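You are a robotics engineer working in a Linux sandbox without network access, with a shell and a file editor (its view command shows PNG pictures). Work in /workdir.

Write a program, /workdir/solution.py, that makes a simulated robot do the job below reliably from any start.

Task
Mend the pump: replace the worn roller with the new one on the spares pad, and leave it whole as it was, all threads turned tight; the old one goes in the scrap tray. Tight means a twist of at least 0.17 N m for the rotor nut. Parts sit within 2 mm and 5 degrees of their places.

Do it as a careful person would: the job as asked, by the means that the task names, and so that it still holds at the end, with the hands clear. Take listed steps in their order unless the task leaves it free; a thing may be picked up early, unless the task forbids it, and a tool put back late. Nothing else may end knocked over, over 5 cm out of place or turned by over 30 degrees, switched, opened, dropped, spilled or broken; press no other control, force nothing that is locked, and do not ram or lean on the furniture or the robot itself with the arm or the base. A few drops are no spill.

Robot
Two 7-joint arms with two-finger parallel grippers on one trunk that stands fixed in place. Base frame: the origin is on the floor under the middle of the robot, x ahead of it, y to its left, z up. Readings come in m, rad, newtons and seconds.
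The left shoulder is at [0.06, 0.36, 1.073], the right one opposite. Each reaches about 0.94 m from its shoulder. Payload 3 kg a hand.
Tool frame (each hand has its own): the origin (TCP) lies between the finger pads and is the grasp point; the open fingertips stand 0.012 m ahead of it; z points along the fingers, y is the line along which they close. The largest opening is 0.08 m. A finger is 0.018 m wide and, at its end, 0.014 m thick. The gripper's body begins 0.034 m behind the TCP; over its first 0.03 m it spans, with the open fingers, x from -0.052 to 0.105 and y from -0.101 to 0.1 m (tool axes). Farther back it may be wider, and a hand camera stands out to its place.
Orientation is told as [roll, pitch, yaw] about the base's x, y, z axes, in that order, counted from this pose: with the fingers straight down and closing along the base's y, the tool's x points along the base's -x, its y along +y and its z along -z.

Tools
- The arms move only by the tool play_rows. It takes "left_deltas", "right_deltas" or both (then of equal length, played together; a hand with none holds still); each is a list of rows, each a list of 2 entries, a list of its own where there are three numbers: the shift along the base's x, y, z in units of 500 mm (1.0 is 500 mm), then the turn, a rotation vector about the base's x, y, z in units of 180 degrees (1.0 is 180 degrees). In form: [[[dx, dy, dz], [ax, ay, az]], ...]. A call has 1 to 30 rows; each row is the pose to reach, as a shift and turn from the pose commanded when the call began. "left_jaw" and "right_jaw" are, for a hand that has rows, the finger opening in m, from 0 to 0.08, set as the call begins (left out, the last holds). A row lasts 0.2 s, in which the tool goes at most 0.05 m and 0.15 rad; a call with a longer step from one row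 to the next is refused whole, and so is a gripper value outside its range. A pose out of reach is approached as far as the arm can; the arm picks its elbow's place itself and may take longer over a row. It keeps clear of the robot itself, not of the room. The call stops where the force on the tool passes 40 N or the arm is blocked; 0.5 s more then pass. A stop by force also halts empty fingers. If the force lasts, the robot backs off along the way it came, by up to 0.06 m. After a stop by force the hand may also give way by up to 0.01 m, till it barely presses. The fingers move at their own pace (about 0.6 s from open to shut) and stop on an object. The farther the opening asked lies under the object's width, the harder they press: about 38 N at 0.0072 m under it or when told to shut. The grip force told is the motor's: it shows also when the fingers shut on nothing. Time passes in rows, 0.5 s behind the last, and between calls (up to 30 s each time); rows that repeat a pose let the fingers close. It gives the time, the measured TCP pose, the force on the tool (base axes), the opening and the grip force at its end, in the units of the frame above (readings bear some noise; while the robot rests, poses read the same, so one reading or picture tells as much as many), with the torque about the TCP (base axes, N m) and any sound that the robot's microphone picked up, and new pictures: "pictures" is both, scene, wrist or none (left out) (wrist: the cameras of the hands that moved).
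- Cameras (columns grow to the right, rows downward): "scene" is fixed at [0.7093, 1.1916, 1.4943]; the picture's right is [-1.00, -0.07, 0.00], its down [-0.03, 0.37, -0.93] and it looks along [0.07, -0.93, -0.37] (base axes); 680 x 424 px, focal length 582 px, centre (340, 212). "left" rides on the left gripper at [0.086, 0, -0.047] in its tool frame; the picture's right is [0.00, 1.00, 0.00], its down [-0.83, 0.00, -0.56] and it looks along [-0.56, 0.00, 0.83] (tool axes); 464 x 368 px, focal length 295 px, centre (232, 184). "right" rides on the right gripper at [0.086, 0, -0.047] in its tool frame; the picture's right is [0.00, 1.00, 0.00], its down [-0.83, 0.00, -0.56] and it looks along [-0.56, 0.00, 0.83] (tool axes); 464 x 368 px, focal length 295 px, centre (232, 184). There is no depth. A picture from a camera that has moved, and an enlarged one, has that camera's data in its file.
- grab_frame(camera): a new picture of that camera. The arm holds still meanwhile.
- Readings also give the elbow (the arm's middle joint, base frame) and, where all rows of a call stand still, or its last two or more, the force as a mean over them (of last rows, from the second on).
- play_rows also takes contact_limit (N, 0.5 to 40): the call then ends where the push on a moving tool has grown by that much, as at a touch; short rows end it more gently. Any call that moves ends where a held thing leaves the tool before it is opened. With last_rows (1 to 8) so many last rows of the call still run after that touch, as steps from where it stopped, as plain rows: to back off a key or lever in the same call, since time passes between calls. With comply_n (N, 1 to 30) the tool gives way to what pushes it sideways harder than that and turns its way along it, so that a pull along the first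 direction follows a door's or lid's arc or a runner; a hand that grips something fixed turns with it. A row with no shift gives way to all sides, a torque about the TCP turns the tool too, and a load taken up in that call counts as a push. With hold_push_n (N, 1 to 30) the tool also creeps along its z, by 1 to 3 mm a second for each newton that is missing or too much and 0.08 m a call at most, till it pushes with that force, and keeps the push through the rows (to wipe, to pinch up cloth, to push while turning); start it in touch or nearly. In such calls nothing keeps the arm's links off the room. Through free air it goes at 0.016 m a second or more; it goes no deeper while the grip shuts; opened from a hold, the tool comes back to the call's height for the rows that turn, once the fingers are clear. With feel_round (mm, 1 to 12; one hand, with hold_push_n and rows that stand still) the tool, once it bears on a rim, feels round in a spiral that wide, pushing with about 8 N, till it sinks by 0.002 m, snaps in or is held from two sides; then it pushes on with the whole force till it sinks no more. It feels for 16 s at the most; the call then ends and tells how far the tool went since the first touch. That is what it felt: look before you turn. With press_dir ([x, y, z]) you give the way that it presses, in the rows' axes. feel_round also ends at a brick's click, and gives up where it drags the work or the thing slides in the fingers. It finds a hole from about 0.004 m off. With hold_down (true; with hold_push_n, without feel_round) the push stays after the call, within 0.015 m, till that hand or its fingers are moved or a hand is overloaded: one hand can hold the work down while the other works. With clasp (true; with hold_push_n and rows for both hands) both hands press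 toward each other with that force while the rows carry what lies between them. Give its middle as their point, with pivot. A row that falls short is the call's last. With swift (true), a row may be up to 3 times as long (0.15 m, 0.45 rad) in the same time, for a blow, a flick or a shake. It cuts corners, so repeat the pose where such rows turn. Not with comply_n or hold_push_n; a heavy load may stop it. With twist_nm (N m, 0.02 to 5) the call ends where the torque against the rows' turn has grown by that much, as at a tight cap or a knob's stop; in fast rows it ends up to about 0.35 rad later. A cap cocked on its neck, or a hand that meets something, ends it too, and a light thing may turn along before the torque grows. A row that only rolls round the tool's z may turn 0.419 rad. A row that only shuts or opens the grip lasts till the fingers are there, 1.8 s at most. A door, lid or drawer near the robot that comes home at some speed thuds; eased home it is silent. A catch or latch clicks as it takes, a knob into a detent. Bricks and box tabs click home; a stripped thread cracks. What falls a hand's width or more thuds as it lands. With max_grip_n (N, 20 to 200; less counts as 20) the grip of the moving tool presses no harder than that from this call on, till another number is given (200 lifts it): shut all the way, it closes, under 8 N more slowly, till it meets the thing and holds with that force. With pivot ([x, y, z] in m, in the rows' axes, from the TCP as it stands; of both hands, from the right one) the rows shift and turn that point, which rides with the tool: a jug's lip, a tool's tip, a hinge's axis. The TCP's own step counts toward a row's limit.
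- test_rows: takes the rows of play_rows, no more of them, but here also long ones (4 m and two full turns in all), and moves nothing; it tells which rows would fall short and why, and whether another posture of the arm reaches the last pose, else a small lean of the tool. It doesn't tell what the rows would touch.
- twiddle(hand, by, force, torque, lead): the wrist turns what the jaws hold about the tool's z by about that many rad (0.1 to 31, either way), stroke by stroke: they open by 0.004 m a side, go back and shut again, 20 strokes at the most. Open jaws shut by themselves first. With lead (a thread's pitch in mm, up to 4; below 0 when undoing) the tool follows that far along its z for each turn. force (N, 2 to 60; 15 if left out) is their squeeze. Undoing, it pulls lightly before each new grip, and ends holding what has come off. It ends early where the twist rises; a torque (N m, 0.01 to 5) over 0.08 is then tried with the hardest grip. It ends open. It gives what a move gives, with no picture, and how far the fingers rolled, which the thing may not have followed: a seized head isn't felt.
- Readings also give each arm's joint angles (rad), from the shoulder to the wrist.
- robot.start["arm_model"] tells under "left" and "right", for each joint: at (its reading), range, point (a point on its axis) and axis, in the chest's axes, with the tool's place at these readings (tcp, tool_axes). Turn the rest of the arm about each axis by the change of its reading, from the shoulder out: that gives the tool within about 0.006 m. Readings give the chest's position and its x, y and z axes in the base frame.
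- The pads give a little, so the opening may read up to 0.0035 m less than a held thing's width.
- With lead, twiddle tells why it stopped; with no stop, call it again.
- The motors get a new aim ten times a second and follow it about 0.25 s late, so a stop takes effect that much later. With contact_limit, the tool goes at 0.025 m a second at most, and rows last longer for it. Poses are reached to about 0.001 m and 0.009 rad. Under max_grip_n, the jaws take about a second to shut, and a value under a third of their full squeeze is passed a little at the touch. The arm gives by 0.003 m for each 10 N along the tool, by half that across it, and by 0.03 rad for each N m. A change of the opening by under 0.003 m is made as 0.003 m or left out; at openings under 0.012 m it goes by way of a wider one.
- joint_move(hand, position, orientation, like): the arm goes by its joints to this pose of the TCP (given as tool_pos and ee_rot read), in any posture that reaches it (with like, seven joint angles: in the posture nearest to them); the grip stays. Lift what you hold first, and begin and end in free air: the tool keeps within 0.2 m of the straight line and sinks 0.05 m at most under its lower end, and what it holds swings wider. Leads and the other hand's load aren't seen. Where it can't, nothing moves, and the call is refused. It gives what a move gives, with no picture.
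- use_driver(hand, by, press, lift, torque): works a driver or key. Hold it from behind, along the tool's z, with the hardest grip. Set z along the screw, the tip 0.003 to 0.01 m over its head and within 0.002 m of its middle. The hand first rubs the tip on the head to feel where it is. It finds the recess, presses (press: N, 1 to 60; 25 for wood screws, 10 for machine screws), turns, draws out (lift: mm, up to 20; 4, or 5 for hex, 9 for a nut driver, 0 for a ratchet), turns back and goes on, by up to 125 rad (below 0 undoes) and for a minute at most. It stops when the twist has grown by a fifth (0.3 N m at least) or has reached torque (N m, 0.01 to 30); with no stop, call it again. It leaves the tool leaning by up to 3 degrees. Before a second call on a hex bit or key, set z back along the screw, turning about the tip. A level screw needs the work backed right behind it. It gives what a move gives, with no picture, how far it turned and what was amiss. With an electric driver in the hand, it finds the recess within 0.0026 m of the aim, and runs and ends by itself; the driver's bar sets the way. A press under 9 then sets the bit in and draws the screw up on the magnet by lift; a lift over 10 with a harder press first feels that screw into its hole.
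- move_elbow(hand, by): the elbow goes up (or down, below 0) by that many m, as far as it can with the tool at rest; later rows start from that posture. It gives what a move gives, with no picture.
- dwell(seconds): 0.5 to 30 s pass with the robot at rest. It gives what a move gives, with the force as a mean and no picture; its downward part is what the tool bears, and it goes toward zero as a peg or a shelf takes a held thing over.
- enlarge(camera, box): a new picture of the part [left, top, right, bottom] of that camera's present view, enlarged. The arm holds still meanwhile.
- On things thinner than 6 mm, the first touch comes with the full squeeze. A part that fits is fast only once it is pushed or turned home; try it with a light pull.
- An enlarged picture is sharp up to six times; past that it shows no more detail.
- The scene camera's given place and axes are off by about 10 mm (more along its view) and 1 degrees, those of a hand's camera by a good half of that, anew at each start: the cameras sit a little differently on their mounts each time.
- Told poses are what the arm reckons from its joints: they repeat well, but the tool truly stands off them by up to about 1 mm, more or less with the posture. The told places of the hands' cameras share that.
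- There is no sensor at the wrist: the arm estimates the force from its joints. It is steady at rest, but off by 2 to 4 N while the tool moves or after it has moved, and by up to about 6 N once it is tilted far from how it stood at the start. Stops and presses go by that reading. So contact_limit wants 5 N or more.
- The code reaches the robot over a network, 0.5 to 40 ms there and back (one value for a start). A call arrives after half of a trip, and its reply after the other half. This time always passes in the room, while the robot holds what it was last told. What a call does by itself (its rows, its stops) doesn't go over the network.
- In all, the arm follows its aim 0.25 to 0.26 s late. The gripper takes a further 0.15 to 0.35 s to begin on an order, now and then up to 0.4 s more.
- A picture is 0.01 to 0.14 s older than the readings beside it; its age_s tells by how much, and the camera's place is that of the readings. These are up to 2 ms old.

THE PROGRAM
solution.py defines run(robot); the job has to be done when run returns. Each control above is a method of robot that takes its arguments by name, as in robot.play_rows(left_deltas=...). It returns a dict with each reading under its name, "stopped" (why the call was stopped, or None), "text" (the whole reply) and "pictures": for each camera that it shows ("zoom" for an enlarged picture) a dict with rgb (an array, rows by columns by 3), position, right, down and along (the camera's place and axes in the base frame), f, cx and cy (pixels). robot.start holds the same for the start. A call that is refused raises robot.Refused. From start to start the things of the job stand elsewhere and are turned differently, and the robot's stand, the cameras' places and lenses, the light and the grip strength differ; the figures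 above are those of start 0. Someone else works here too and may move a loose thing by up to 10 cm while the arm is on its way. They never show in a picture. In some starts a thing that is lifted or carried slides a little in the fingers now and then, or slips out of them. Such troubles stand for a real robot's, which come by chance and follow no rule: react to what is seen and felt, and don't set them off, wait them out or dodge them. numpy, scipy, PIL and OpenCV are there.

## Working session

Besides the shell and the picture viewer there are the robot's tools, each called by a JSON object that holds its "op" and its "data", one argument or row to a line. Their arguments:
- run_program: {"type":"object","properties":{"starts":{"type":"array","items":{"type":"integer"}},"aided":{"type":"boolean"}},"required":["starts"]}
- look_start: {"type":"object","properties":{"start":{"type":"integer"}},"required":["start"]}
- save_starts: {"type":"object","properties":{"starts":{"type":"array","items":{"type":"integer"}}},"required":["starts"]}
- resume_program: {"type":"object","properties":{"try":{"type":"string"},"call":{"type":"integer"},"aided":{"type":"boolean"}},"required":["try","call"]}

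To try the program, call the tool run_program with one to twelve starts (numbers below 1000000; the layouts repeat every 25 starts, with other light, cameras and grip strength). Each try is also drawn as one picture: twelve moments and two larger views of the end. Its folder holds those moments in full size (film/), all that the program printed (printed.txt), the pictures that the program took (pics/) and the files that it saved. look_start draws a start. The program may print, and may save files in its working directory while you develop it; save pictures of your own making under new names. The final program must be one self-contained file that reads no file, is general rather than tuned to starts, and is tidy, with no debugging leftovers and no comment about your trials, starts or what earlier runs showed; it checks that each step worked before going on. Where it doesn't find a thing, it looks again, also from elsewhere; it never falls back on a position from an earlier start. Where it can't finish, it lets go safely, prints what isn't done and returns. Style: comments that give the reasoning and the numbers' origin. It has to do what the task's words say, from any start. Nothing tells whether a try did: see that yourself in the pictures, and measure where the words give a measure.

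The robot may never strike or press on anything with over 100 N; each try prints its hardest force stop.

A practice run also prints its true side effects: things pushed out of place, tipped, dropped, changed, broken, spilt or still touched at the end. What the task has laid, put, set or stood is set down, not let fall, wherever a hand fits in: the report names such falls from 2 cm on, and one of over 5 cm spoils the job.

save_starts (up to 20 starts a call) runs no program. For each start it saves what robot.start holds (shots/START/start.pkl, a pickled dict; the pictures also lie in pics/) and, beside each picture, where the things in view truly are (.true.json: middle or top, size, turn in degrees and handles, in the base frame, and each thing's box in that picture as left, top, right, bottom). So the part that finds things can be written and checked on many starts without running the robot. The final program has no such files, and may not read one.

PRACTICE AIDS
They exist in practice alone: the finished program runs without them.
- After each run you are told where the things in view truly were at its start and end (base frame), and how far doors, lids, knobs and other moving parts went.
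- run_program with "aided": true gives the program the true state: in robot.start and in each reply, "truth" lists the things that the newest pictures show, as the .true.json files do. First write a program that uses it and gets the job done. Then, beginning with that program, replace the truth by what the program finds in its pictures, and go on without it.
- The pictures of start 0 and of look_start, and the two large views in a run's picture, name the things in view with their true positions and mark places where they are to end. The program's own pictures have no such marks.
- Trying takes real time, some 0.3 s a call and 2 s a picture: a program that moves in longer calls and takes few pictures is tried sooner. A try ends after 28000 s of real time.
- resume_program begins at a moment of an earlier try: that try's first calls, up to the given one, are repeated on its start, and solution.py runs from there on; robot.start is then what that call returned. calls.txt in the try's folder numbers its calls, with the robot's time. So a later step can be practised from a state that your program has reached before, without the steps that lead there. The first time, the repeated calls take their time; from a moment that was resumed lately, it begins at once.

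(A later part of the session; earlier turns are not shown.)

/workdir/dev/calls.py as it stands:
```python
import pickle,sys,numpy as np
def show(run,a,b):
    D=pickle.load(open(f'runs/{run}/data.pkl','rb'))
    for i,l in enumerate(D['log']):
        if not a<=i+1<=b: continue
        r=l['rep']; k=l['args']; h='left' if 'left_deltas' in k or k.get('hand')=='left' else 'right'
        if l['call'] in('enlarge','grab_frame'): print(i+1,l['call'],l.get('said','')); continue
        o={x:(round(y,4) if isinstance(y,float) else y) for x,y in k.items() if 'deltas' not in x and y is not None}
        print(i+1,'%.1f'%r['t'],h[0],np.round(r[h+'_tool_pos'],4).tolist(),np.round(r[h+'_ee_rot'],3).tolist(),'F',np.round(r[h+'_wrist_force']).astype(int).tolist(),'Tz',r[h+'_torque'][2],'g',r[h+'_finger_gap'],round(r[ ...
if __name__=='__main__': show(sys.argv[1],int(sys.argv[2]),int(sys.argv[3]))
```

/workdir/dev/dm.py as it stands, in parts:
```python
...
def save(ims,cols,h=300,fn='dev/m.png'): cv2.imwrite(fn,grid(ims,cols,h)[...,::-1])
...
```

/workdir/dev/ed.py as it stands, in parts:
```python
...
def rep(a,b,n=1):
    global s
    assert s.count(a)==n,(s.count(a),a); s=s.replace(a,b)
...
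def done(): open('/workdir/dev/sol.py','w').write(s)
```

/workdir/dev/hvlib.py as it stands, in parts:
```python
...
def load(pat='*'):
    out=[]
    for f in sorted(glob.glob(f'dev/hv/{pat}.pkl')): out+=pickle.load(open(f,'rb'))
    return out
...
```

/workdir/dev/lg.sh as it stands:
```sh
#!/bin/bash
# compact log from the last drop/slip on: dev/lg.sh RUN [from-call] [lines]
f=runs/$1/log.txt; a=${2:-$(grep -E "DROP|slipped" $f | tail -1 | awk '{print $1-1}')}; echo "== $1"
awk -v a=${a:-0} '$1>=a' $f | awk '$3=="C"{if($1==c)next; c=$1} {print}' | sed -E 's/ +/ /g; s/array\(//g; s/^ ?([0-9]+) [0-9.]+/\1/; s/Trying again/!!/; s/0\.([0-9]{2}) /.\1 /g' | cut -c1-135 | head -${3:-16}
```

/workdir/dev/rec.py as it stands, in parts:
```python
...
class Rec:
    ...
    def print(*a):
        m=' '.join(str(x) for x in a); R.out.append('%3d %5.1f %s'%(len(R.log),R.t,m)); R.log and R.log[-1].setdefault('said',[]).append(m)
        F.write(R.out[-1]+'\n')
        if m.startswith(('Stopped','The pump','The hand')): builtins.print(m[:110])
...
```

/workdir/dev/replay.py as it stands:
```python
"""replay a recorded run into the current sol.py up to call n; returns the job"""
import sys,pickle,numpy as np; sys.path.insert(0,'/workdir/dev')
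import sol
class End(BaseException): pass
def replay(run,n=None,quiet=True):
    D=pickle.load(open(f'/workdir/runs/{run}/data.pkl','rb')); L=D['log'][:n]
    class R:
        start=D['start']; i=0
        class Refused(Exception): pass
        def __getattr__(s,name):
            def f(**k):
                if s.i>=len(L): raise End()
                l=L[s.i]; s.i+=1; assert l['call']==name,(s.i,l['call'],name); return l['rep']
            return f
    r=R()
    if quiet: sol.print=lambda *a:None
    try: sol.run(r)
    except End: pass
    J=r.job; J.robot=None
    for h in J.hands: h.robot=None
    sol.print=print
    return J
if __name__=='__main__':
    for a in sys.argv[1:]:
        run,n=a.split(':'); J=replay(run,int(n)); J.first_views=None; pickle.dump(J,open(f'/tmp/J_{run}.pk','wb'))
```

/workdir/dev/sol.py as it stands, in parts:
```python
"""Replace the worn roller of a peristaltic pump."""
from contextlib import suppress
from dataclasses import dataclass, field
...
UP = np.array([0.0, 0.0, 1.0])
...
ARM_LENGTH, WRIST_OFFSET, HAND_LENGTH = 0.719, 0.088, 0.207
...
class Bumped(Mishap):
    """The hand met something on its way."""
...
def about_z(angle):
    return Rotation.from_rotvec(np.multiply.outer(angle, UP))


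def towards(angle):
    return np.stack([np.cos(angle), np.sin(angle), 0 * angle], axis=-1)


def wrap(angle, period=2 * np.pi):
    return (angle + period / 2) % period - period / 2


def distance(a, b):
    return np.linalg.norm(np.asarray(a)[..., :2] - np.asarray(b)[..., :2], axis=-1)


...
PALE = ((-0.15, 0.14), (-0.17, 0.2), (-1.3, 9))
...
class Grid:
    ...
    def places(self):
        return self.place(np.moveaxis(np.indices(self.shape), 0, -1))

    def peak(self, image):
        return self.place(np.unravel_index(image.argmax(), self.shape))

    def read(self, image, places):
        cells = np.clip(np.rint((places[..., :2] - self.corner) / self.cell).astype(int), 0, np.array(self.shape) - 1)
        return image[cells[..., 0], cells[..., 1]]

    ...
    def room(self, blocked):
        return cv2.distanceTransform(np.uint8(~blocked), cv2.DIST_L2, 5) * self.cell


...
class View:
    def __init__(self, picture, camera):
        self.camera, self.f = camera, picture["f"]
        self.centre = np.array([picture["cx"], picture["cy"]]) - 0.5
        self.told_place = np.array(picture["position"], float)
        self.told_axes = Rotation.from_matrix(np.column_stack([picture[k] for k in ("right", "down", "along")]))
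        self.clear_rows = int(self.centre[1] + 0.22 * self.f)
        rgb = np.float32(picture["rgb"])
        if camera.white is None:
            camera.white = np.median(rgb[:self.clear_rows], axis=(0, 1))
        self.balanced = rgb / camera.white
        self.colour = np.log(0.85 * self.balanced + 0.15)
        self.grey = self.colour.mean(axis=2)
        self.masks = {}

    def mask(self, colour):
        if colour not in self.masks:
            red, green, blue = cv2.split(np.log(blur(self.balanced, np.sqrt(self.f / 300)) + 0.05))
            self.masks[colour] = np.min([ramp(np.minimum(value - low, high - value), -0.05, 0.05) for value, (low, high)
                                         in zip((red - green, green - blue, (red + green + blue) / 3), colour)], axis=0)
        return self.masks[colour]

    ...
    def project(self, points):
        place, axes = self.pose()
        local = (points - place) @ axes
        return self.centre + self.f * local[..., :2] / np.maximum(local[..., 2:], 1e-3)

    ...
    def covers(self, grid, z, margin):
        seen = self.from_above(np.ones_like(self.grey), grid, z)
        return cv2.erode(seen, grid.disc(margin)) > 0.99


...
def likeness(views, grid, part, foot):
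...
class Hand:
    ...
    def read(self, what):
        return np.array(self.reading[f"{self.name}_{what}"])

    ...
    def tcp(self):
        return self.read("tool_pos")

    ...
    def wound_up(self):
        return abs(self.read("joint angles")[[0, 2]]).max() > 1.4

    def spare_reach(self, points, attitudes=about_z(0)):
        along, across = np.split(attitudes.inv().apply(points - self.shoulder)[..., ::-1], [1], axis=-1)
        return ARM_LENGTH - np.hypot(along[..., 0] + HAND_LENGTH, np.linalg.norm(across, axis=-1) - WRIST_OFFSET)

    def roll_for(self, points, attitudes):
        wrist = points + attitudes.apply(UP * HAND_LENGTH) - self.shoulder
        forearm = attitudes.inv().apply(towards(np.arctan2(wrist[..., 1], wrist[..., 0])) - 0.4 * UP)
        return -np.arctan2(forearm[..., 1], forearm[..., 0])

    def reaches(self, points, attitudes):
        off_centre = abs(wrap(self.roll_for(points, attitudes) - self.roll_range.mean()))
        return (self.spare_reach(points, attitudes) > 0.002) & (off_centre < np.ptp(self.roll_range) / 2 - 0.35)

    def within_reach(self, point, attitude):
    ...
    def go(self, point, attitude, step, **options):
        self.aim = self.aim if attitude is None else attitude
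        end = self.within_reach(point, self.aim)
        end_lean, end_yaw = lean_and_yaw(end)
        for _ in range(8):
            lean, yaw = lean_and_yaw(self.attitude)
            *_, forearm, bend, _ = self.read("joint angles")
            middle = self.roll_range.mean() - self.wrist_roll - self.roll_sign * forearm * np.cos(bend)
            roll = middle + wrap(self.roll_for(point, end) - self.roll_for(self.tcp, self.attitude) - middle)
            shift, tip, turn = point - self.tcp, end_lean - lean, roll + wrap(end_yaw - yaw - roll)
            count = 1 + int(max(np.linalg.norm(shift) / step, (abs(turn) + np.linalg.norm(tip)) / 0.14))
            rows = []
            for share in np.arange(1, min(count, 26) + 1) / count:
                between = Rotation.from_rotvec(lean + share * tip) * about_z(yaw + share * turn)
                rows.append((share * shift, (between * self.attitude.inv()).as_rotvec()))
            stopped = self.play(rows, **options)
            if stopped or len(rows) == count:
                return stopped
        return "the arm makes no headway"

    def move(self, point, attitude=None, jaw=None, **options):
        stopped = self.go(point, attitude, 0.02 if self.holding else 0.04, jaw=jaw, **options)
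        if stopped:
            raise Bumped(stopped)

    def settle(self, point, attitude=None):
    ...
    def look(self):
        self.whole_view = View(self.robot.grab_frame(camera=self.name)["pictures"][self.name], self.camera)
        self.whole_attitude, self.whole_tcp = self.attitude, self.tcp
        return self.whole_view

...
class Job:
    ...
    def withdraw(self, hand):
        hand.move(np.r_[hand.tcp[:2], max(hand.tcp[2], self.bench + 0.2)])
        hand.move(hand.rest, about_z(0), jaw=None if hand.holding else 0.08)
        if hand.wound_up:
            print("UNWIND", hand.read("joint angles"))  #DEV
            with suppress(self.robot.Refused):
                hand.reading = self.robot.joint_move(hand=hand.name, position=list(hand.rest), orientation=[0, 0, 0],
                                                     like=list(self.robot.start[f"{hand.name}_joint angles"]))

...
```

```bash
cd /workdir; ls runs | tail -14; dev/lg.sh 030_start179 1 200 | cut -c1-200; cat dev/sum.sh
```

```text
028_start174
029_start178
030_start175
030_start178
030_start179
030_start182
030_start183
030_start184
030_start185
030_start186
030_start187
030_start188
030_start189
030_start190
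== 030_start179
30 M guard [ 0.7535 -0.0287 .92 ] d[ 5.5 -0.7] yaw 0.000 q0.87
33 G guard 1.0254 None
34 C new roller [ 0.745 -0.145 0.871] 0.59
34 P guard [ 0.809 -0.393 0.968] [0. 0. 0.] cost .40 0.40
34 P rotor plate [ 0.826 -0.208 .89 ] [0. 0. 0.] cost .19 0.19
34 P rotor nut [ 0.792 -0.276 0.885] [-10. 0. 0.] cost .25 0.25
36 M guard [ 0.7526 -0.0289 0.9214] d[-0.9 -0.1] yaw 0.000 q0.78
38 M guard [ 0.7528 -0.0285 0.9214] d[0.2 0.4] yaw 0.000 q0.87
38 true [-.09 -.19 0. ]
40 M guard [ 0.7537 -0.0289 0.9214] d[ 1. -0.2] yaw 0.000 q0.86
46 P guard [ 0.809 -0.393 0.968] [0. 0. 0.] cost .81 0.81
46 P guard [ 0.809 -0.393 0.968] [0. 0. 0.] cost .00 0.00
53 M rotor nut [ 0.7536 -0.0291 0.9784] d[ 0.9 -0.4] yaw 0.000 q0.89
107 pull 3.0 0.0
110 P rotor nut [ 0.683 -0.343 0.885] [-10. 0. 0.] cost .37 0.37
110 P rotor nut [ 0.683 -0.343 0.885] [-10. 0. 0.] cost .00 0.00
118 M rotor plate [ 0.753 -0.0288 0.9624] d[-0.5 0.3] yaw 0.001 q0.69
121 M rotor plate [ 0.7535 -0.0288 0.9624] d[0.5 0. ] yaw 0.001 q0.59
126 P rotor plate [ 0.826 -0.208 .89 ] [0. 0. 0.] cost .19 0.19
126 P rotor plate [ 0.826 -0.208 .89 ] [0. 0. 0.] cost .00 0.00
137 M rotor [ 0.7538 -0.0286 0.9344] d[0.7 0.2] yaw 0.007 q0.92
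139 W [ .57 -.01 -0.01]
142 M worn roller [ 0.7254 -0.0286 0.9344] d[-0.3 0.3] yaw 0.007 q0.80
149 P worn roller [ 0.721 -0.229 0.902] [-10. 0. 0.] cost .00 0.00
162 E worn roller 94:30 ([ 0.7205, -0.2274, 0.8894]), [0., 0., 1.]))
162 true [0.72, -0.228, 0.888] tilt 0 yaw -99.0 ok
164 M rotor [ 0.7538 -0.0285 0.9344] d[0. 0.2] yaw 0.009 q0.90
168 E new roller 81:24 ([ 0.7472, -0.1447, 0.8854]), [0., 0., 1.]))
168 true [0.747, -0.146, 0.884] tilt 0 yaw 105.0 ok
168 P new roller [ 0.747 -0.145 0.898] [80. 0. 0.] cost .31 0.41
171 M new roller [ 0.7475 -0.1442 0.8714] d[0.3 0.5] yaw 0.000 q0.84
183 L new roller -0.6 -0.6
189 G new roller 0.9624 None
193 M rotor [ 0.7535 -0.0287 0.9344] d[-0.3 -0.2] yaw 0.009 q0.92
194 M new roller [ 0.725 -0.0286 0.9344] d[-0.5 0.3] yaw 0.009 q0.60
196 M rotor [ 0.7536 -0.0287 0.9344] d[ 0.1 -0.1] yaw 0.006 q0.92
200 E rotor plate 85:72/76:57 ([ 0.827 , -0.208 , 0.8794]), [0., 0., 1.]))
200 true [0.82, -0.208, 0.878] tilt 0 yaw -97.0 ok
200 P rotor plate [ 0.827 -0.208 .89 ] [0. 0. 0.] cost .28 0.28
203 M rotor plate [ 0.8267 -0.2079 0.8714] d[-0.3 0.1] yaw -0.122 q0.79
210 H -5.1 [-0.4 0.9 -0.2] q0.63
215 L rotor plate 15.9 1.1
221 G rotor plate 0.9789 None
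225 M rotor plate [ 0.7532 -0.0286 0.9624] d[-0.4 0.1] yaw -0.008 q0.66
229 E rotor nut 96:26/48:18 ([ 0.6837, -0.3418, 0.8784]), [0., 0., 1.]))
229 true [0.683, -0.343, 0.877] tilt 0 yaw -56.0 ok
229 P rotor nut [ 0.684 -0.342 0.885] [-10. 0. 0.] cost .28 0.28
232 M rotor nut [ 0.6837 -0.3418 0.8714] d[0.1 0.1] yaw 2.048 q1.00
236 !!: the rotor nut slipped out of the fingers.
244 C rotor nut [ 0.674 -0.379 0.871] 0.37
248 E rotor nut 81:23/84:29 ([ 0.676 , -0.3801, 0.8784]), [ 0., 0., -1.]))
248 true [0.675, -0.381, 0.877] tilt 180 yaw 35.0 ok
248 P rotor nut [ 0.667 -0.379 0.887] [175. 45. 0.] cost 3.20 3.20
252 M rotor nut [ 0.6758 -0.3803 0.8854] d[-0.2 -0.1] yaw 2.048 q0.37
252 !!: the rotor nut is no longer where it was.
257 E rotor nut 80:24/87:29 ([ 0.676 , -0.3801, 0.8784]), [ 0., 0., -1.]))
257 true [0.675, -0.381, 0.877] tilt 180 yaw 35.0 ok
257 P rotor nut [ 0.668 -0.379 0.887] [175. 45. 0.] cost 3.20 3.20
261 M rotor nut [ 0.6756 -0.3802 0.8854] d[-0.4 -0.1] yaw 2.048 q0.50
267 P rotor nut [ 0.834 -0.225 0.885] [40. 0. 0.] cost .34 0.34
267 P rotor nut [ 0.852 -0.225 0.895] [ 0. -35. 0.] cost 4.22 4.62
277 !!: the rotor nut did not come to rest where it should.
278 P rotor nut [ 0.834 -0.225 0.885] [40. 0. 0.] cost .34 0.34
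278 P rotor nut [ 0.852 -0.225 0.895] [ 0. -35. 0.] cost 4.22 4.62
289 !!: the rotor nut did not come to rest where it should.
290 P rotor nut [ 0.834 -0.234 0.885] [-80. 0. 0.] cost .37 0.37
290 P rotor nut [ 0.849 -0.262 0.896] [-70. -30. 0.] cost 4.42 4.62
299 !!: the rotor nut did not come to rest where it should.
300 P rotor nut [ 0.834 -0.234 0.885] [-80. 0. 0.] cost .37 0.37
300 P rotor nut [ 0.849 -0.262 0.896] [-70. -30. 0.] cost 4.42 4.62
307 !!: the rotor nut did not come to rest where it should.
308 P rotor nut [ 0.834 -0.234 0.885] [-80. 0. 0.] cost .37 0.37
308 P rotor nut [ 0.849 -0.262 0.896] [-70. -30. 0.] cost 4.42 4.62
319 !!: the rotor nut did not come to rest where it should.
320 P rotor nut [ 0.834 -0.234 0.885] [-80. 0. 0.] cost .37 0.37
320 P rotor nut [ 0.849 -0.262 0.896] [-70. -30. 0.] cost 4.42 4.62
331 !!: the rotor nut did not come to rest where it should.
332 P rotor nut [ 0.834 -0.234 0.885] [-80. 0. 0.] cost .37 0.37
332 P rotor nut [ 0.849 -0.262 0.896] [-70. -30. 0.] cost 4.42 4.62
343 !!: the rotor nut did not come to rest where it should.
344 P rotor nut [ 0.834 -0.234 0.885] [-80. 0. 0.] cost .37 0.37
344 P rotor nut [ 0.849 -0.262 0.896] [-70. -30. 0.] cost 4.42 4.62
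355 !!: the rotor nut did not come to rest where it should.
356 P rotor nut [ 0.834 -0.234 0.885] [-80. 0. 0.] cost .37 0.37
356 P rotor nut [ 0.849 -0.262 0.896] [-70. -30. 0.] cost 4.42 4.62
367 !!: the rotor nut did not come to rest where it should.
368 P rotor nut [ 0.834 -0.234 0.885] [-80. 0. 0.] cost .37 0.37
368 P rotor nut [ 0.849 -0.262 0.896] [-70. -30. 0.] cost 4.42 4.62
379 !!: the rotor nut did not come to rest where it should.
379 Stopped: the rotor nut did not come to rest where it should. Not done: refit and tighten the rotor nut; refit the guard.
999 rss 401 MB
#!/bin/bash
# one line of mishaps per start
for f in runs/$1_*/log.txt; do echo -n "${f:14:3}: "; grep -E "Trying|DROP|Stopped|Error|UNWIND|FEEL" $f | sed -E 's/^ *([0-9]+) +[0-9.]+ /\1 /; s/Trying again: (the )?//; s/(rotor|new) //; s/has to be set down.*/REGRIP/; s/slipped out.*/SLIP/; s/is no longer.*/MOVED/; s/DROP.*//; s/\.$//' | awk 'NF>1' | cut -c1-50 | tr '\n' ';'; echo; done
```

```bash
cd /workdir; python3 dev/calls.py 030_start179 262 300; ls runs/030_start179 runs/030_start179/film; cat dev/rec.py
```

```text
262 450.2 r [0.6509, -0.3772, 0.9035] [0.004, 0.787, 3.053] F [1, 4, 0] Tz -0.17 g 0.0346 0 [12]  
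263 450.9 r [0.6509, -0.3785, 0.9038] [-0.014, 0.785, 3.042] F [1, 3, -2] Tz -0.13 g 0.0346 0 [12]  
264 451.6 r [0.651, -0.3789, 0.9024] [0.003, 0.787, 3.052] F [0, 4, -1] Tz -0.19 g 0.0346 0 [12]  
265 455.2 r [0.6669, -0.3786, 0.8876] [0.003, 0.787, 3.054] F [1, 2, 0] Tz -0.16 g 0.0346 0 [10]  
266 456.5 r [0.6669, -0.3785, 0.8876] [0.003, 0.787, 3.054] F [1, 3, 0] Tz -0.15 g 0.0232 35 [0.0]  
267 458.5 r [0.6671, -0.379, 1.0253] [-0.005, 0.78, 3.046] F [1, 3, -1] Tz -0.16 g 0.0232 35 []  
268 462.5 r [0.7599, -0.3017, 1.0268] [-0.693, -0.008, 1.511] F [1, 3, 1] Tz -0.27 g 0.0232 34 []  
269 463.4 r [0.7631, -0.2973, 1.0212] [-0.695, -0.059, 1.459] F [2, 2, -2] Tz -0.06 g 0.0232 35 [12]  
270 465.9 r [0.7686, -0.2915, 1.0124] [-0.681, -0.135, 1.372] F [1, 2, 0] Tz -0.03 g 0.0232 35 [7]  
271 468.2 r [0.7731, -0.2879, 1.0053] [-0.67, -0.203, 1.295] F [0, 3, -1] Tz -0.15 g 0.0232 35 [7]  
272 470.2 r [0.7771, -0.2847, 1.0002] [-0.653, -0.246, 1.236] F [0, 4, -1] Tz -0.08 g 0.0232 35 [7]  
273 472.0 r [0.7797, -0.2815, 0.9957] [-0.642, -0.284, 1.19] F [0, 3, -1] Tz -0.15 g 0.0232 35 [7]  
274 475.1 r [0.787, -0.275, 0.9803] [-0.604, -0.363, 1.075] F [1, 3, -1] Tz -0.18 g 0.0232 35 [7]  
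275 477.4 r [0.7911, -0.2709, 0.9705] [-0.572, -0.426, 0.997] F [0, 3, -1] Tz -0.11 g 0.0232 35 [7]  
276 479.4 r [0.7939, -0.2675, 0.9628] [-0.55, -0.461, 0.934] F [2, 3, -1] Tz -0.16 g 0.0232 34 [7]  
277 481.3 r [0.7971, -0.2657, 0.9548] [-0.527, -0.503, 0.882] F [0, 4, -1] Tz -0.14 g 0.0232 35 [7]  
278 482.0 r [0.7948, -0.2659, 0.9591] [-0.492, -0.532, 0.825] F [0, 2, -1] Tz 0.01 g 0.0232 35 []  
279 483.8 r [0.794, -0.267, 0.9608] [-0.481, -0.548, 0.803] F [2, 2, -1] Tz -0.05 g 0.0232 36 []  
280 484.5 r [0.7936, -0.2659, 0.9625] [-0.482, -0.557, 0.794] F [-1, 3, 0] Tz -0.04 g 0.0232 35 []  
281 485.2 r [0.7948, -0.2649, 0.9601] [-0.471, -0.565, 0.771] F [2, 3, -2] Tz -0.06 g 0.0232 34 [12]  
282 486.9 r [0.7968, -0.2629, 0.9534] [-0.445, -0.594, 0.73] F [1, 3, 0] Tz -0.19 g 0.0232 34 [7]  
283 488.5 r [0.7991, -0.2613, 0.9486] [-0.419, -0.613, 0.687] F [-1, 3, -1] Tz -0.06 g 0.0232 36 [7]  
284 490.0 r [0.8003, -0.2592, 0.9432] [-0.403, -0.632, 0.653] F [0, 3, -2] Tz -0.08 g 0.0232 35 [7]  
285 491.5 r [0.8015, -0.2583, 0.9384] [-0.377, -0.646, 0.62] F [1, 3, -2] Tz -0.14 g 0.0232 34 [7]  
286 492.9 r [0.8024, -0.2572, 0.9347] [-0.361, -0.655, 0.592] F [1, 3, -1] Tz -0.22 g 0.0232 35 [7]  
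287 494.2 r [0.8032, -0.2555, 0.9317] [-0.342, -0.672, 0.562] F [0, 2, -1] Tz -0.12 g 0.0232 35 [7]  
288 495.5 r [0.8048, -0.2545, 0.9272] [-0.314, -0.682, 0.527] F [0, 2, -1] Tz -0.07 g 0.0232 34 [7]  
289 496.9 r [0.8057, -0.2539, 0.924] [-0.298, -0.693, 0.503] F [0, 3, -1] Tz -0.1 g 0.0232 35 [7]  
290 497.6 r [0.8042, -0.2543, 0.926] [-0.295, -0.702, 0.491] F [1, 4, -1] Tz -0.16 g 0.0232 34 []  
291 499.3 r [0.8034, -0.2547, 0.9291] [-0.281, -0.707, 0.473] F [0, 3, -1] Tz -0.24 g 0.0232 35 []  
292 500.1 r [0.8028, -0.2554, 0.9296] [-0.279, -0.707, 0.462] F [0, 4, -1] Tz -0.22 g 0.0232 35 []  
293 500.8 r [0.8022, -0.2553, 0.9294] [-0.265, -0.711, 0.445] F [1, 3, -1] Tz -0.18 g 0.0232 35 [12]  
294 501.9 r [0.8006, -0.2559, 0.928] [-0.255, -0.714, 0.429] F [1, 4, 0] Tz -0.22 g 0.0232 34 [7]  
295 502.9 r [0.8006, -0.2573, 0.9266] [-0.248, -0.721, 0.41] F [0, 4, -1] Tz -0.16 g 0.0232 36 [7]  
296 504.6 r [0.7992, -0.2589, 0.9256] [-0.232, -0.726, 0.384] F [0, 3, -1] Tz -0.15 g 0.0232 35 [7]  
297 505.7 r [0.7979, -0.2587, 0.9247] [-0.222, -0.726, 0.361] F [0, 4, 0] Tz -0.19 g 0.0232 35 [7]  
298 506.7 r [0.797, -0.2605, 0.9245] [-0.225, -0.724, 0.351] F [1, 5, 4] Tz -0.07 g 0.0232 35 [7]  
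299 507.9 r [0.7957, -0.2611, 0.9245] [-0.218, -0.726, 0.339] F [-5, 3, 7] Tz -0.51 g 0.0232 35 [7] nd): the force on the tool changed by as much as  
300 508.6 r [0.7961, -0.2609, 0.9251] [-0.209, -0.73, 0.33] F [1, 3, 5] Tz 0.02 g 0.0232 35 []  
runs/030_start179:
calls.txt
data.pkl
film
film.png
live.txt
log.txt
pics
printed.txt
solution.py

runs/030_start179/film:
00_0s.png
01_25s.png
02_62s.png
03_87s.png
04_108s.png
05_141s.png
06_189s.png
07_242s.png
08_303s.png
09_376s.png
10_492s.png
11_590s.png


import pickle, builtins, traceback
SAB=None
class Rec:
    def __init__(s,robot):
        s.r=robot; s.start=robot.start; s.Refused=robot.Refused; s.log=[]; s.tag=''; s.out=[]; s.t=0; s.done=set(); s.z0=None; s.up=False
        s.rng=np.random.default_rng(int(np.asarray(robot.start['pictures']['left']['rgb']).sum())+(SAB or {}).get('seed',0))
    def sabotage(s,k):
        h=s.job.hand; p=h and h.holding
        if not p: s.z0=None; s.up=False; return
        if s.z0 is None: s.z0=h.tcp[2]
        key=h.name+'_deltas'; rows=k.get(key)
        if rows is None or s.tag in s.done or not any(n in p.name for n in SAB['parts']) or 'hold_push_n' in k or k.get('contact_limit',99)<12: return
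        for i,(sh,_) in enumerate(rows):
            s.up=s.up or h.tcp[2]+sh[2]*0.5>s.z0+0.03
            if s.up and s.rng.random()<SAB['p']:
                s.done.add(s.tag); kk=dict(k); kk[key]=rows[:i+1]; s.r.play_rows(**kk)
                R=lambda r:Rotation.from_rotvec(np.array(r)*np.pi)
                rest=[[list(np.subtract(a,rows[i][0])),list((R(b)*R(rows[i][1]).inv()).as_rotvec()/np.pi)] for a,b in rows[i+1:i+4]] or [[[0,0,0],[0,0,0]]]*3
                r=dict(s.r.play_rows(**{key:rest,h.name+'_jaw':p.width+0.012})); r['stopped']='left the tool'
                print('DROP',p.name,np.round(np.array(r[h.name+'_tool_pos'])-s.job.at(s.job.rotor.place,p.grip_height),3)); return r
    def __getattr__(s,n):
        f=getattr(s.r,n)
        def call(**k):
            r=(SAB and n=='play_rows' and s.sabotage(k)) or f(**k)
            h=s.job.hand
            s.log.append(dict(call=n,tag=s.tag,args=k,rep=r,mount=h and h.camera.mount.copy(),white=h and h.camera.white)); s.t=r.get('t',s.t); return r
        return call
TN={'new roller':'roller','guard':'pump guard'}
_rec=Job.recognise
def _recognise(s,part,views):
    R=s.robot; g=(part.place.copy(),part.attitude); floor=s.grid.read(s.heights(part),part.middle); ok=_rec(s,part,views)
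    T=[t for t in R.log[-1]['rep'].get('truth') or [] if t['name']==TN.get(part.name,part.name) and 'centre' in t]
    if part is s.new: T=[t for t in T if min(distance(t['centre'],p) for p in s.rotor.place+s.rotor.attitude.apply(PINS[1:]))>0.004]
    R.log[-1]['exam']=dict(name=part.name,guess=g,floor=floor,bench=s.bench,truth=T,ok=ok)
    if T: print('   true',T[0]['centre'],'tilt',T[0]['tilt'],'yaw',T[0]['yaw'],'ok' if ok else 'REJECTED')
    return ok
Job.recognise=_recognise
_run=run
def run(robot):
    global print
    R=Rec(robot); import faulthandler; F=open('live.txt','w',buffering=1); faulthandler.enable(F)
    def print(*a):
        m=' '.join(str(x) for x in a); R.out.append('%3d %5.1f %s'%(len(R.log),R.t,m)); R.log and R.log[-1].setdefault('said',[]).append(m)
        F.write(R.out[-1]+'\n')
        if m.startswith(('Stopped','The pump','The hand')): builtins.print(m[:110])
    try: _run(R)
    except Exception: R.out.append(traceback.format_exc()); builtins.print(traceback.format_exc()[-300:])
    finally:
        import resource; R.out.append('999 rss %d MB'%(resource.getrusage(0).ru_maxrss/1024))
        pickle.dump(dict(start=R.start,log=R.log),open('data.pkl','wb')); open('log.txt','w').write('\n'.join(R.out)+'\n')
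```

```bash
cd /workdir; python3 - <<'E'
import pickle,numpy as np
D=pickle.load(open('runs/030_start179/data.pkl','rb'))
for i in (266,267,268,269,275,290):
    l=D['log'][i]; r=l['rep']
    print(i+1,len(l['args']['right_deltas']),np.round(l['args']['right_deltas'][-1],3).tolist(),r['right_joint angles'],r['right_elbow'])
    print('   ',[x for x in r['text'].split('\n') if not x.startswith(('left','right','chest'))])
print(D['start']['arm_model']['right']['range'])
E
```

```text
267 7 [[0.0, 0.0, 0.276], [0.001, 0.0, -0.001]] [0.677, 0.283, -0.932, 2.042, -1.997, -0.29, -1.063] [0.2069, -0.327, 1.363]
    ['t: 458.5']
268 24 [[0.37, 0.308, 0.001], [0.626, -0.027, -0.75]] [0.391, 0.646, -0.454, 1.288, -2.843, -0.576, 1.555] [0.304, -0.2981, 1.281]
    ['t: 462.5']
269 12 [[0.185, 0.153, -0.228], [0.3, 0.013, -0.38]] [0.401, 0.663, -0.469, 1.283, -2.808, -0.569, 1.611] [0.307, -0.296, 1.2773]
    ['t: 463.4']
270 26 [[0.039, 0.032, -0.059], [0.066, 0.004, -0.077]] [0.384, 0.695, -0.438, 1.243, -2.834, -0.574, 1.754] [0.3139, -0.2951, 1.2681]
    ['t: 465.9']
276 26 [[0.042, 0.031, -0.057], [0.06, 0.009, -0.073]] [0.482, 0.88, -0.654, 1.157, -2.466, -0.571, 2.093] [0.336, -0.273, 1.2239]
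    ['t: 479.4']
291 5 [[0.0, 0.0, 0.199], [0.065, 0.046, -0.098]] [0.618, 0.988, -0.922, 1.321, -1.822, -0.565, 2.063] [0.336, -0.245, 1.205]
    ['t: 499.3']
[[-2.86234, 2.86234], [-1.72788, 1.72788], [-2.86234, 2.86234], [0.10472, 3.03687], [-2.86234, 2.86234], [-0.57596, 3.12414], [-3.64774, 2.07694]]
```

```bash
cd /workdir; cat > dev/t_j.py <<'E'
import pickle,numpy as np,glob,sys
sys.path.insert(0,'dev')
from scipy.spatial.transform import Rotation as R
rows=[]
for f in sorted(glob.glob('runs/02[3-9]_*/data.pkl')+glob.glob('runs/030_*/data.pkl')):
    try: D=pickle.load(open(f,'rb'))
    except Exception as e: continue
    for l in D['log']:
        r=l['rep']
        if l['call']!='play_rows': continue
        h='left' if 'left_deltas' in l['args'] else 'right'
        sh=np.add(D['start']['chest position'],D['start']['arm_model'][h]['point'][0])
        rows.append([int(f[5:8])*1000+int(f.split('start')[1].split('/')[0]),h=='left',*(np.array(r[h+'_tool_pos'])-sh),*r[h+'_ee_rot'],*r[h+'_joint angles']])
np.save('/tmp/joints.npy',np.array(rows))
E
python3 dev/t_j.py; python3 - <<'E'
import numpy as np
A=np.load('/tmp/joints.npy'); print(A.shape)
J=A[:,8:]
print(np.round(np.percentile(J,[0,0.1,1,5,50,95,99,99.9,100],axis=0),2))
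for r in np.unique(A[:,0]):
    j=J[A[:,0]==r]
    if j[:,5].min()<0.5 or abs(j[:,4]).max()>1.0: print(int(r),j[:,5].min(),abs(j[:,4]).max(), abs(j[:,[0,2]]).max())
E
```

```text
(16848, 15)
[[-0.86 -1.43 -2.5   0.44 -2.84 -0.59 -3.65]
 [-0.53 -1.41 -1.99  0.51 -2.65 -0.57 -3.46]
 [-0.24 -0.82 -1.56  0.59 -1.44  0.44 -3.45]
 [-0.14  0.16 -0.31  0.78 -0.51  0.92 -3.26]
 [ 0.28  0.63  0.08  1.35 -0.05  1.2   0.31]
 [ 0.65  0.97  0.72  1.92  0.16  1.49  1.83]
 [ 2.43  1.07  0.8   2.18  0.56  1.67  1.88]
 [ 2.86  1.18  1.2   2.35  0.93  1.85  2.1 ]
 [ 2.87  1.24  1.23  2.44  1.91  1.96  2.12]]
24125 0.353 0.942 0.946
24135 0.398 1.913 2.499
25160 0.332 0.518 0.731
26155 0.487 0.482 0.677
26167 0.168 0.747 0.859
27178 0.155 2.744 2.866
27180 0.274 0.88 0.677
30179 -0.59 2.843 1.073
30185 0.291 0.585 0.808
```

```bash
cd /workdir; cat > /tmp/a.py <<'E'
import sys; sys.path.insert(0,'dev')
import replay,sol,numpy as np,cv2,dm
from sol import *
J=replay.replay('030_start183',34)
views=sum(J.first_views.values(),[])
grid = Grid(J.origin + (0.03, 0, 0), (0.5, 1.0), 0.0015)
p=np.array([0.584,-0.061])
print(J.rotor.place,J.bench,J.new.place)
s=likeness(views,grid,J.new,J.bench)
near=distance(grid.places(),p)<0.012
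print('score',s[near].max(),'room',J.grid.read(J.grid.room(J.table),p), 'max',s.max(),grid.peak(s))
for v in views:
    sv=likeness([v],grid,J.new,J.bench); print(round(float(sv[near].max()*1.5),2),grid.read(v.covers(grid,J.bench+0.029,0.012),p),np.round(v.project(np.r_[p,J.bench+0.028])))
D=__import__('pickle').load(open('runs/030_start183/data.pkl','rb'))
ims=[l['rep']['pictures'][l['args']['camera']]['rgb'] for l in D['log'][:34] if l['call']=='grab_frame']
dm.save(ims,4,300)
E
python3 /tmp/a.py; dev/lg.sh 030_start183 150 30
```

```text
[ 0.70146531 -0.07726168  0.9329    ] 0.8699 [ 0.694  -0.082   0.8699]
score -0.009405851364135742 room 0.024450237 max 0.17823688189188638 [ 0.9075 -0.1515]
0.0 False [-100.   58.]
0.0 False [ 183. -853.]
0.0 False [ 87. 273.]
0.0 False [-181.  -38.]
0.0 False [ 65. -79.]
0.45 True [164.  83.]
0.0 False [588.  74.]
0.0 False [369. 295.]
0.0 False [  334. -1102.]
0.0 False [667.  -1.]
0.0 False [438. -57.]
-0.16 True [338.  91.]
== 030_start183
151 P worn roller [ 0.668 -0.281 0.901] [-60. 0. 0.] cost .02 0.12
164 E worn roller 60:20 59:22 37:15 55:22 51:21 56:18 ([ 0.6677, -0.2825, 0.8879]), [0., 0., 1.]))
164 true [0.669, -0.282, 0.888] tilt 0 yaw -150.0 ok
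166 M rotor [ 0.7024 -0.0809 0.9329] d[-1.1 -0.2] yaw -0.006 q0.81
170 E new roller 25:2 42:8 32:6 30:8 18:4 29:4 False
170 true [0.584, -0.061, 0.884] tilt 0 yaw -66.0 REJECTED
177 C new roller [ 0.699 -0.091 0.965] 0.21
181 E new roller 28:17 27:18 35:17 27:13 33:16 46:17 False
181 true [0.584, -0.061, 0.884] tilt 0 yaw -66.0 REJECTED
185 E new roller 56:23 65:24 33:17 29:16 33:16 41:19 ([ 0.716 , -0.0562, 0.9449]), [-0.02, 0. , 1. ]))
185 true [0.584, -0.061, 0.884] tilt 0 yaw -66.0 REJECTED
190 E new roller 24:6 38:10 35:8 28:10 23:10 35:11 False
190 true [0.584, -0.061, 0.884] tilt 0 yaw -66.0 REJECTED
194 E new roller 34:11 29:13 26:12 20:12 32:13 31:13 False
194 true [0.584, -0.061, 0.884] tilt 0 yaw -66.0 REJECTED
198 E new roller 35:7 34:7 28:7 20:5 24:4 35:9 False
198 true [0.584, -0.061, 0.884] tilt 0 yaw -66.0 REJECTED
212 C new roller [ 0.692 -0.027 .92 ] 0.44
216 E new roller 29:11 29:12 43:14 43:14 30:12 43:15 False
216 true [0.584, -0.061, 0.884] tilt 0 yaw -66.0 REJECTED
222 E new roller 18:10 0:13 33:12 0:13 0:12 0:11 False
222 true [0.584, -0.061, 0.884] tilt 0 yaw -66.0 REJECTED
226 E new roller 37:12 30:12 31:14 32:13 20:10 39:14 False
226 true [0.584, -0.061, 0.884] tilt 0 yaw -66.0 REJECTED
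230 E new roller 32:11 36:11 31:16 21:10 32:13 37:15 False
230 true [0.584, -0.061, 0.884] tilt 0 yaw -66.0 REJECTED
234 E new roller 27:7 33:8 32:9 32:10 41:11 27:10 False
234 true [0.584, -0.061, 0.884] tilt 0 yaw -66.0 REJECTED
246 C new roller [ 0.692 -0.136 .92 ] 0.49
250 E new roller 43:5 37:8 43:8 36:10 37:8 27:7 False
```

View /workdir/dev/m.png

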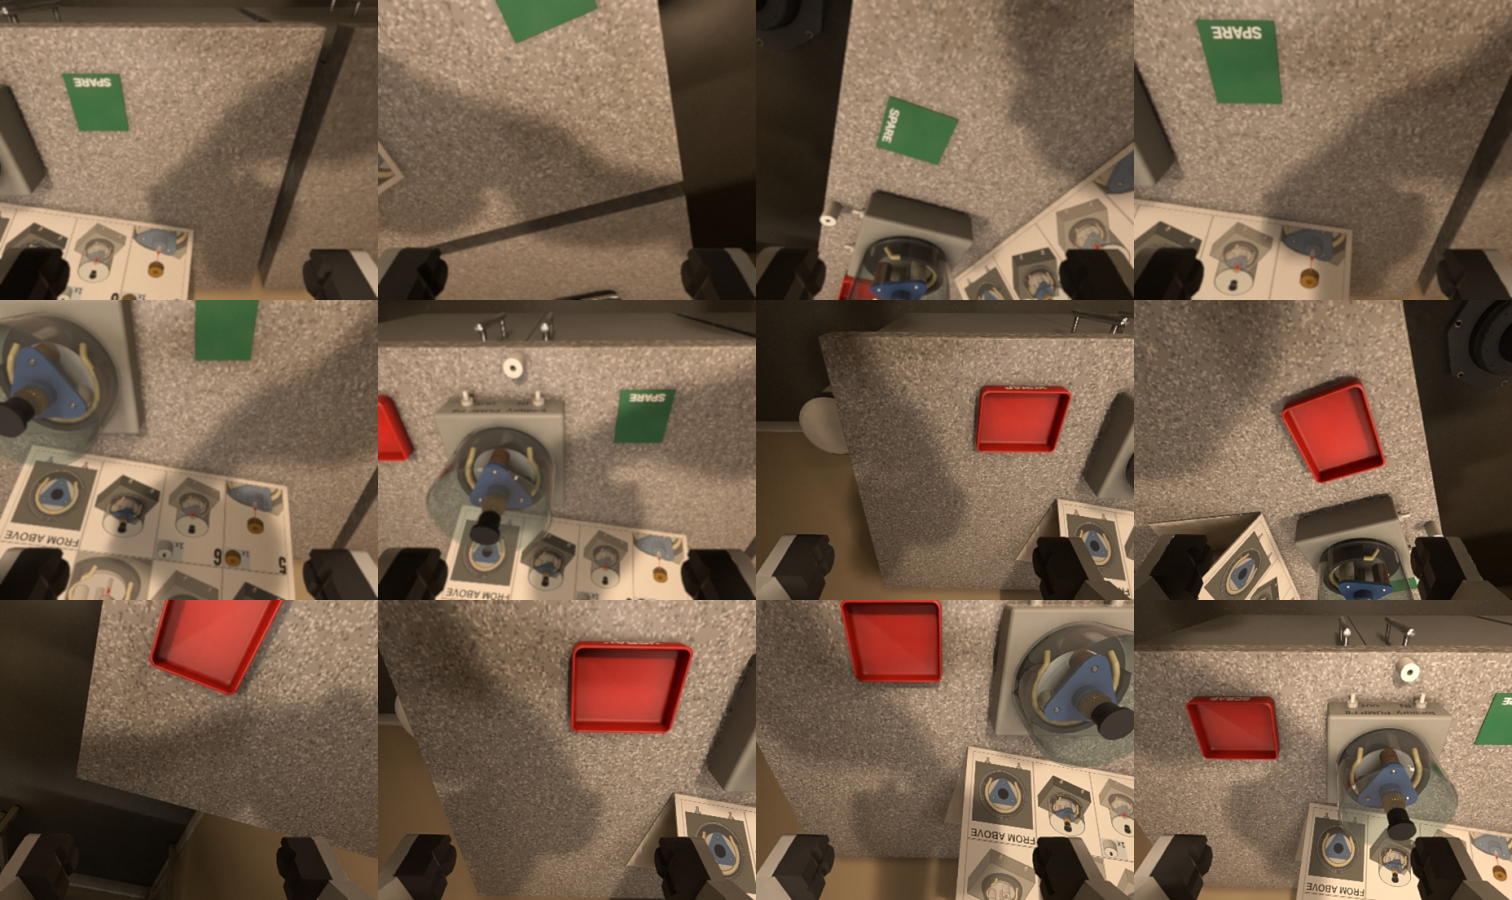

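```bash
cd /workdir; cat > /tmp/a.py <<'E'
import sys; sys.path.insert(0,'dev')
import replay,sol,numpy as np,cv2,dm
from sol import *
J=replay.replay('030_start183',34)
views=sum(J.first_views.values(),[])
p=np.array([0.584,-0.061])
ims=[]
for v in (views[5],views[11]):
    x,y=np.int32(v.project(np.r_[p,J.bench+0.028]))
    rgb=(v.balanced*v.camera.white)
    print(v.camera.white); print(np.int32(rgb[y-8:y+9:2,x]).tolist())
    s=np.s_[y-30:y+30,x-30:x+30]
    ims+=[np.uint8(rgb[s]),np.uint8(np.dstack([v.mask(PALE)[s]*255]*3)),np.uint8(np.dstack([np.clip(v.mask(PALE)[s]*(1+v.grey[s])*128,0,255)]*3))]
dm.save(ims,3,300)
E
python3 /tmp/a.py
```

```text
[119.  98.  78.]
[[254, 232, 199], [254, 232, 199], [254, 231, 199], [184, 162, 135], [99, 81, 60], [123, 102, 78], [202, 177, 148], [253, 228, 195], [254, 230, 196]]
[91. 72. 56.]
[[254, 255, 232], [254, 248, 222], [75, 57, 34], [119, 98, 75], [137, 115, 85], [254, 252, 219], [254, 255, 228], [254, 255, 229], [254, 255, 232]]
```

View /workdir/dev/m.png

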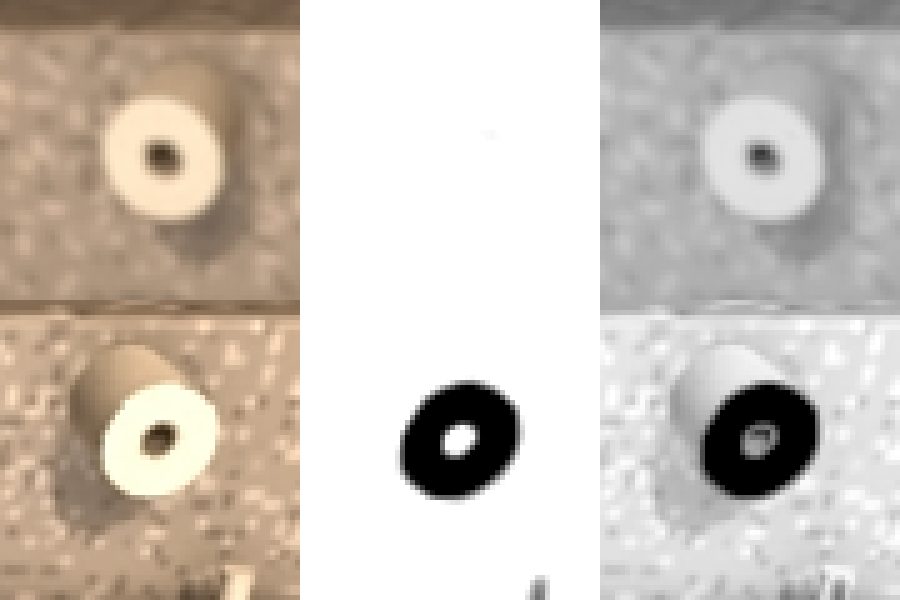

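```bash
cd /workdir; cat > /tmp/a.py <<'E'
import sys,pickle; sys.path.insert(0,'dev')
import numpy as np
from sol import *
A=np.load('/tmp/joints.npy'); A=A[::3]
J=A[:,8:]; ok=(abs(J[:,[0,2]]).max(1)<1.1); A=A[ok]; J=J[ok]
att=Rotation.from_euler('xyz',A[:,5:8]); P=A[:,2:5]
along, across = np.split(att.inv().apply(P)[..., ::-1], [1], axis=-1)
spare=ARM_LENGTH - np.hypot(along[..., 0] + HAND_LENGTH, np.linalg.norm(across, axis=-1) - WRIST_OFFSET)
wrist=P+att.apply(UP*HAND_LENGTH)
az=np.arctan2(wrist[:,1],wrist[:,0])
def bend(slope):
    f=att.inv().apply(towards(az)-slope[:,None]*UP); return np.arctan2(np.hypot(f[:,0],f[:,1]),-f[:,2])
w=1+5*(abs(att.apply(UP)[:,2])<0.95)
for name,fn,x0 in (('const',lambda x:x[0]+0*spare,[0.4]),('lin',lambda x:x[0]+x[1]*spare,[.2,1]),('lin2',lambda x:x[0]+x[1]*spare+x[2]*wrist[:,2],[.2,1,0])):
    r=least_squares(lambda x:w*(bend(fn(x))-abs(J[:,5])),x0,loss='soft_l1',f_scale=.1); e=bend(fn(r.x))-J[:,5]
    print(name,r.x.round(2),np.percentile(e,[0,1,50,99,100]).round(2))
b=bend(fn(r.x)); lo=J[:,5]<0.5
print(np.c_[A[lo,0],J[lo,5],b[lo],spare[lo]][::4].round(2))
E
python3 /tmp/a.py
```

```text
const [0.37] [-0.52 -0.39  0.02  0.51  1.12]
lin [0.17 2.94] [-0.68 -0.62  0.    0.23  0.85]
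lin2 [ 0.41  3.1  -1.79] [-0.44 -0.38  0.02  0.1   0.77]
[[ 2.4125e+04  3.7000e-01  8.3000e-01  1.8000e-01]
 [ 2.5160e+04  3.3000e-01  4.4000e-01  2.9000e-01]
 [ 2.6167e+04  4.4000e-01  4.4000e-01  2.2000e-01]
 [ 2.7180e+04  2.8000e-01  4.3000e-01  1.5000e-01]
 [ 3.0179e+04  9.0000e-02  2.0000e-01  3.3000e-01]
 [ 3.0179e+04 -5.7000e-01  2.0000e-01  1.9000e-01]
 [ 3.0179e+04 -5.6000e-01  1.3000e-01  1.7000e-01]
 [ 3.0179e+04 -5.7000e-01  1.1000e-01  1.8000e-01]
 [ 3.0179e+04 -5.7000e-01  1.4000e-01  1.9000e-01]
 [ 3.0179e+04 -5.7000e-01  1.4000e-01  1.9000e-01]
 [ 3.0179e+04 -5.7000e-01  1.4000e-01  1.9000e-01]
 [ 3.0179e+04 -5.7000e-01  1.4000e-01  1.9000e-01]
 [ 3.0179e+04 -5.7000e-01  1.4000e-01  1.9000e-01]
 [ 3.0179e+04 -5.7000e-01  1.4000e-01  1.9000e-01]
 [ 3.0179e+04 -5.7000e-01  1.4000e-01  1.9000e-01]]
```

```bash
cd /workdir; cat > /tmp/a.py <<'E'
import pickle,numpy as np,glob,sys
from scipy.spatial.transform import Rotation as R
for f in sorted(glob.glob('runs/02[6-9]_*/data.pkl')+glob.glob('runs/030_*/data.pkl')):
    D=pickle.load(open(f,'rb')); prev=D['start']; out=[]
    for i,l in enumerate(D['log']):
        r=l['rep']
        if l['call']=='play_rows':
            h='left' if 'left_deltas' in l['args'] else 'right'
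            e=np.linalg.norm(np.array(prev[h+'_tool_pos'])+0.5*np.array(l['args'][h+'_deltas'][-1][0])-r[h+'_tool_pos'])
            if e>0.008 and not r['stopped'] and 'hold_push_n' not in l['args']: out.append((i+1,round(e*1000)))
        if 'left_tool_pos' in r: prev=r
    if out: print(f[5:17],out[:8])
E
python3 /tmp/a.py
```

```text
026_start155 [(376, 12)]
026_start159 [(364, 12)]
026_start162 [(235, 8), (429, 12)]
026_start163 [(412, 12)]
026_start164 [(42, 8)]
026_start165 [(363, 12), (364, 9)]
026_start166 [(354, 12)]
026_start168 [(361, 12)]
026_start169 [(355, 12)]
026_start170 [(445, 12)]
026_start171 [(387, 12)]
027_start164 [(437, 12)]
027_start167 [(363, 12)]
027_start172 [(360, 12), (361, 9)]
027_start173 [(335, 8), (340, 12)]
027_start174 [(382, 12)]
027_start176 [(356, 12)]
027_start177 [(355, 12), (356, 9)]
027_start178 [(296, 28), (298, 24), (300, 31), (301, 85), (303, 83), (304, 70), (305, 60), (306, 49)]
027_start179 [(488, 12), (489, 9)]
027_start180 [(420, 12), (421, 8)]
027_start181 [(365, 12)]
030_start175 [(360, 12)]
030_start178 [(349, 12)]
030_start179 [(268, 120), (269, 158), (270, 27), (271, 30), (272, 32), (273, 33), (274, 21), (275, 28)]
030_start182 [(376, 8), (408, 12)]
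030_start184 [(392, 12)]
030_start185 [(349, 8), (354, 12)]
030_start186 [(405, 12)]
030_start187 [(356, 12)]
030_start188 [(371, 12)]
030_start189 [(378, 12)]
030_start190 [(377, 12)]
```

```bash
cd /workdir; cat dev/ed.py; cat > /tmp/e.py <<'E'
exec(open('/workdir/dev/ed.py').read())
rep("""        self.balanced = rgb / camera.white
""","""        balanced = rgb / camera.white
        self.balanced = np.where(rgb > 248, balanced.max(axis=2, keepdims=True), balanced)
""")
rep("""        return abs(self.read("joint angles")[[0, 2]]).max() > 1.4
""","""        joints = self.read("joint angles")
        return abs(joints[[0, 2, 4]]).max() > 1.4 or joints[5] < 0.1
""")
rep("""    def roll_for(self, points, attitudes):
        wrist = points + attitudes.apply(UP * HAND_LENGTH) - self.shoulder
        forearm = attitudes.inv().apply(towards(np.arctan2(wrist[..., 1], wrist[..., 0])) - 0.4 * UP)
        return -np.arctan2(forearm[..., 1], forearm[..., 0])

    def reaches(self, points, attitudes):
        off_centre = abs(wrap(self.roll_for(points, attitudes) - self.roll_range.mean()))
        return (self.spare_reach(points, attitudes) > 0.002) & (off_centre < np.ptp(self.roll_range) / 2 - 0.35)
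""","""    def wrist_for(self, points, attitudes):
        x, y, z = (points + attitudes.apply(UP * HAND_LENGTH) - self.shoulder).T
        slope = 0.4 + 3 * self.spare_reach(points, attitudes) - 1.8 * z
        x, y, z = attitudes.inv().apply(towards(np.arctan2(y, x)) - np.multiply.outer(slope, UP)).T
        return -np.arctan2(y, x), np.arctan2(np.hypot(x, y), -z)

    def reaches(self, points, attitudes):
        roll, bend = self.wrist_for(points, attitudes)
        off_centre = abs(wrap(roll - self.roll_range.mean()))
        return (self.spare_reach(points, attitudes) > 0.002) & (off_centre < np.ptp(self.roll_range) / 2 - 0.35) & (bend > 0.4)
""")
rep("wrap(self.roll_for(point, end) - self.roll_for(self.tcp, self.attitude) - middle)","wrap(self.wrist_for(point, end)[0] - self.wrist_for(self.tcp, self.attitude)[0] - middle)")
rep("""        if stopped:
            raise Bumped(stopped)
""","""        if stopped or np.linalg.norm(self.tcp - point) > 0.02:
            raise Bumped(stopped or "the arm fell short of its pose")
""")
rep("""        hand.move(np.r_[hand.tcp[:2], max(hand.tcp[2], self.bench + 0.2)])
        hand.move(hand.rest, about_z(0), jaw=None if hand.holding else 0.08)
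""","""        for point, attitude in ((np.r_[hand.tcp[:2], max(hand.tcp[2], self.bench + 0.2)], None), (hand.rest, about_z(0))):
            with suppress(Bumped) if hand.wound_up else nullcontext():
                hand.move(point, attitude, jaw=None if hand.holding or attitude is None else 0.08)
""")
rep("from contextlib import suppress","from contextlib import nullcontext, suppress")
done()
E
python3 /tmp/e.py
```

```text
s=open('/workdir/dev/sol.py').read()
def rep(a,b,n=1):
    global s
    assert s.count(a)==n,(s.count(a),a); s=s.replace(a,b)
def between(a,b,new):
    global s
    assert s.count(a)==1,(s.count(a),a); i=s.index(a); j=s.index(b,i); s=s[:i]+new+s[j:]
def done(): open('/workdir/dev/sol.py','w').write(s)
```

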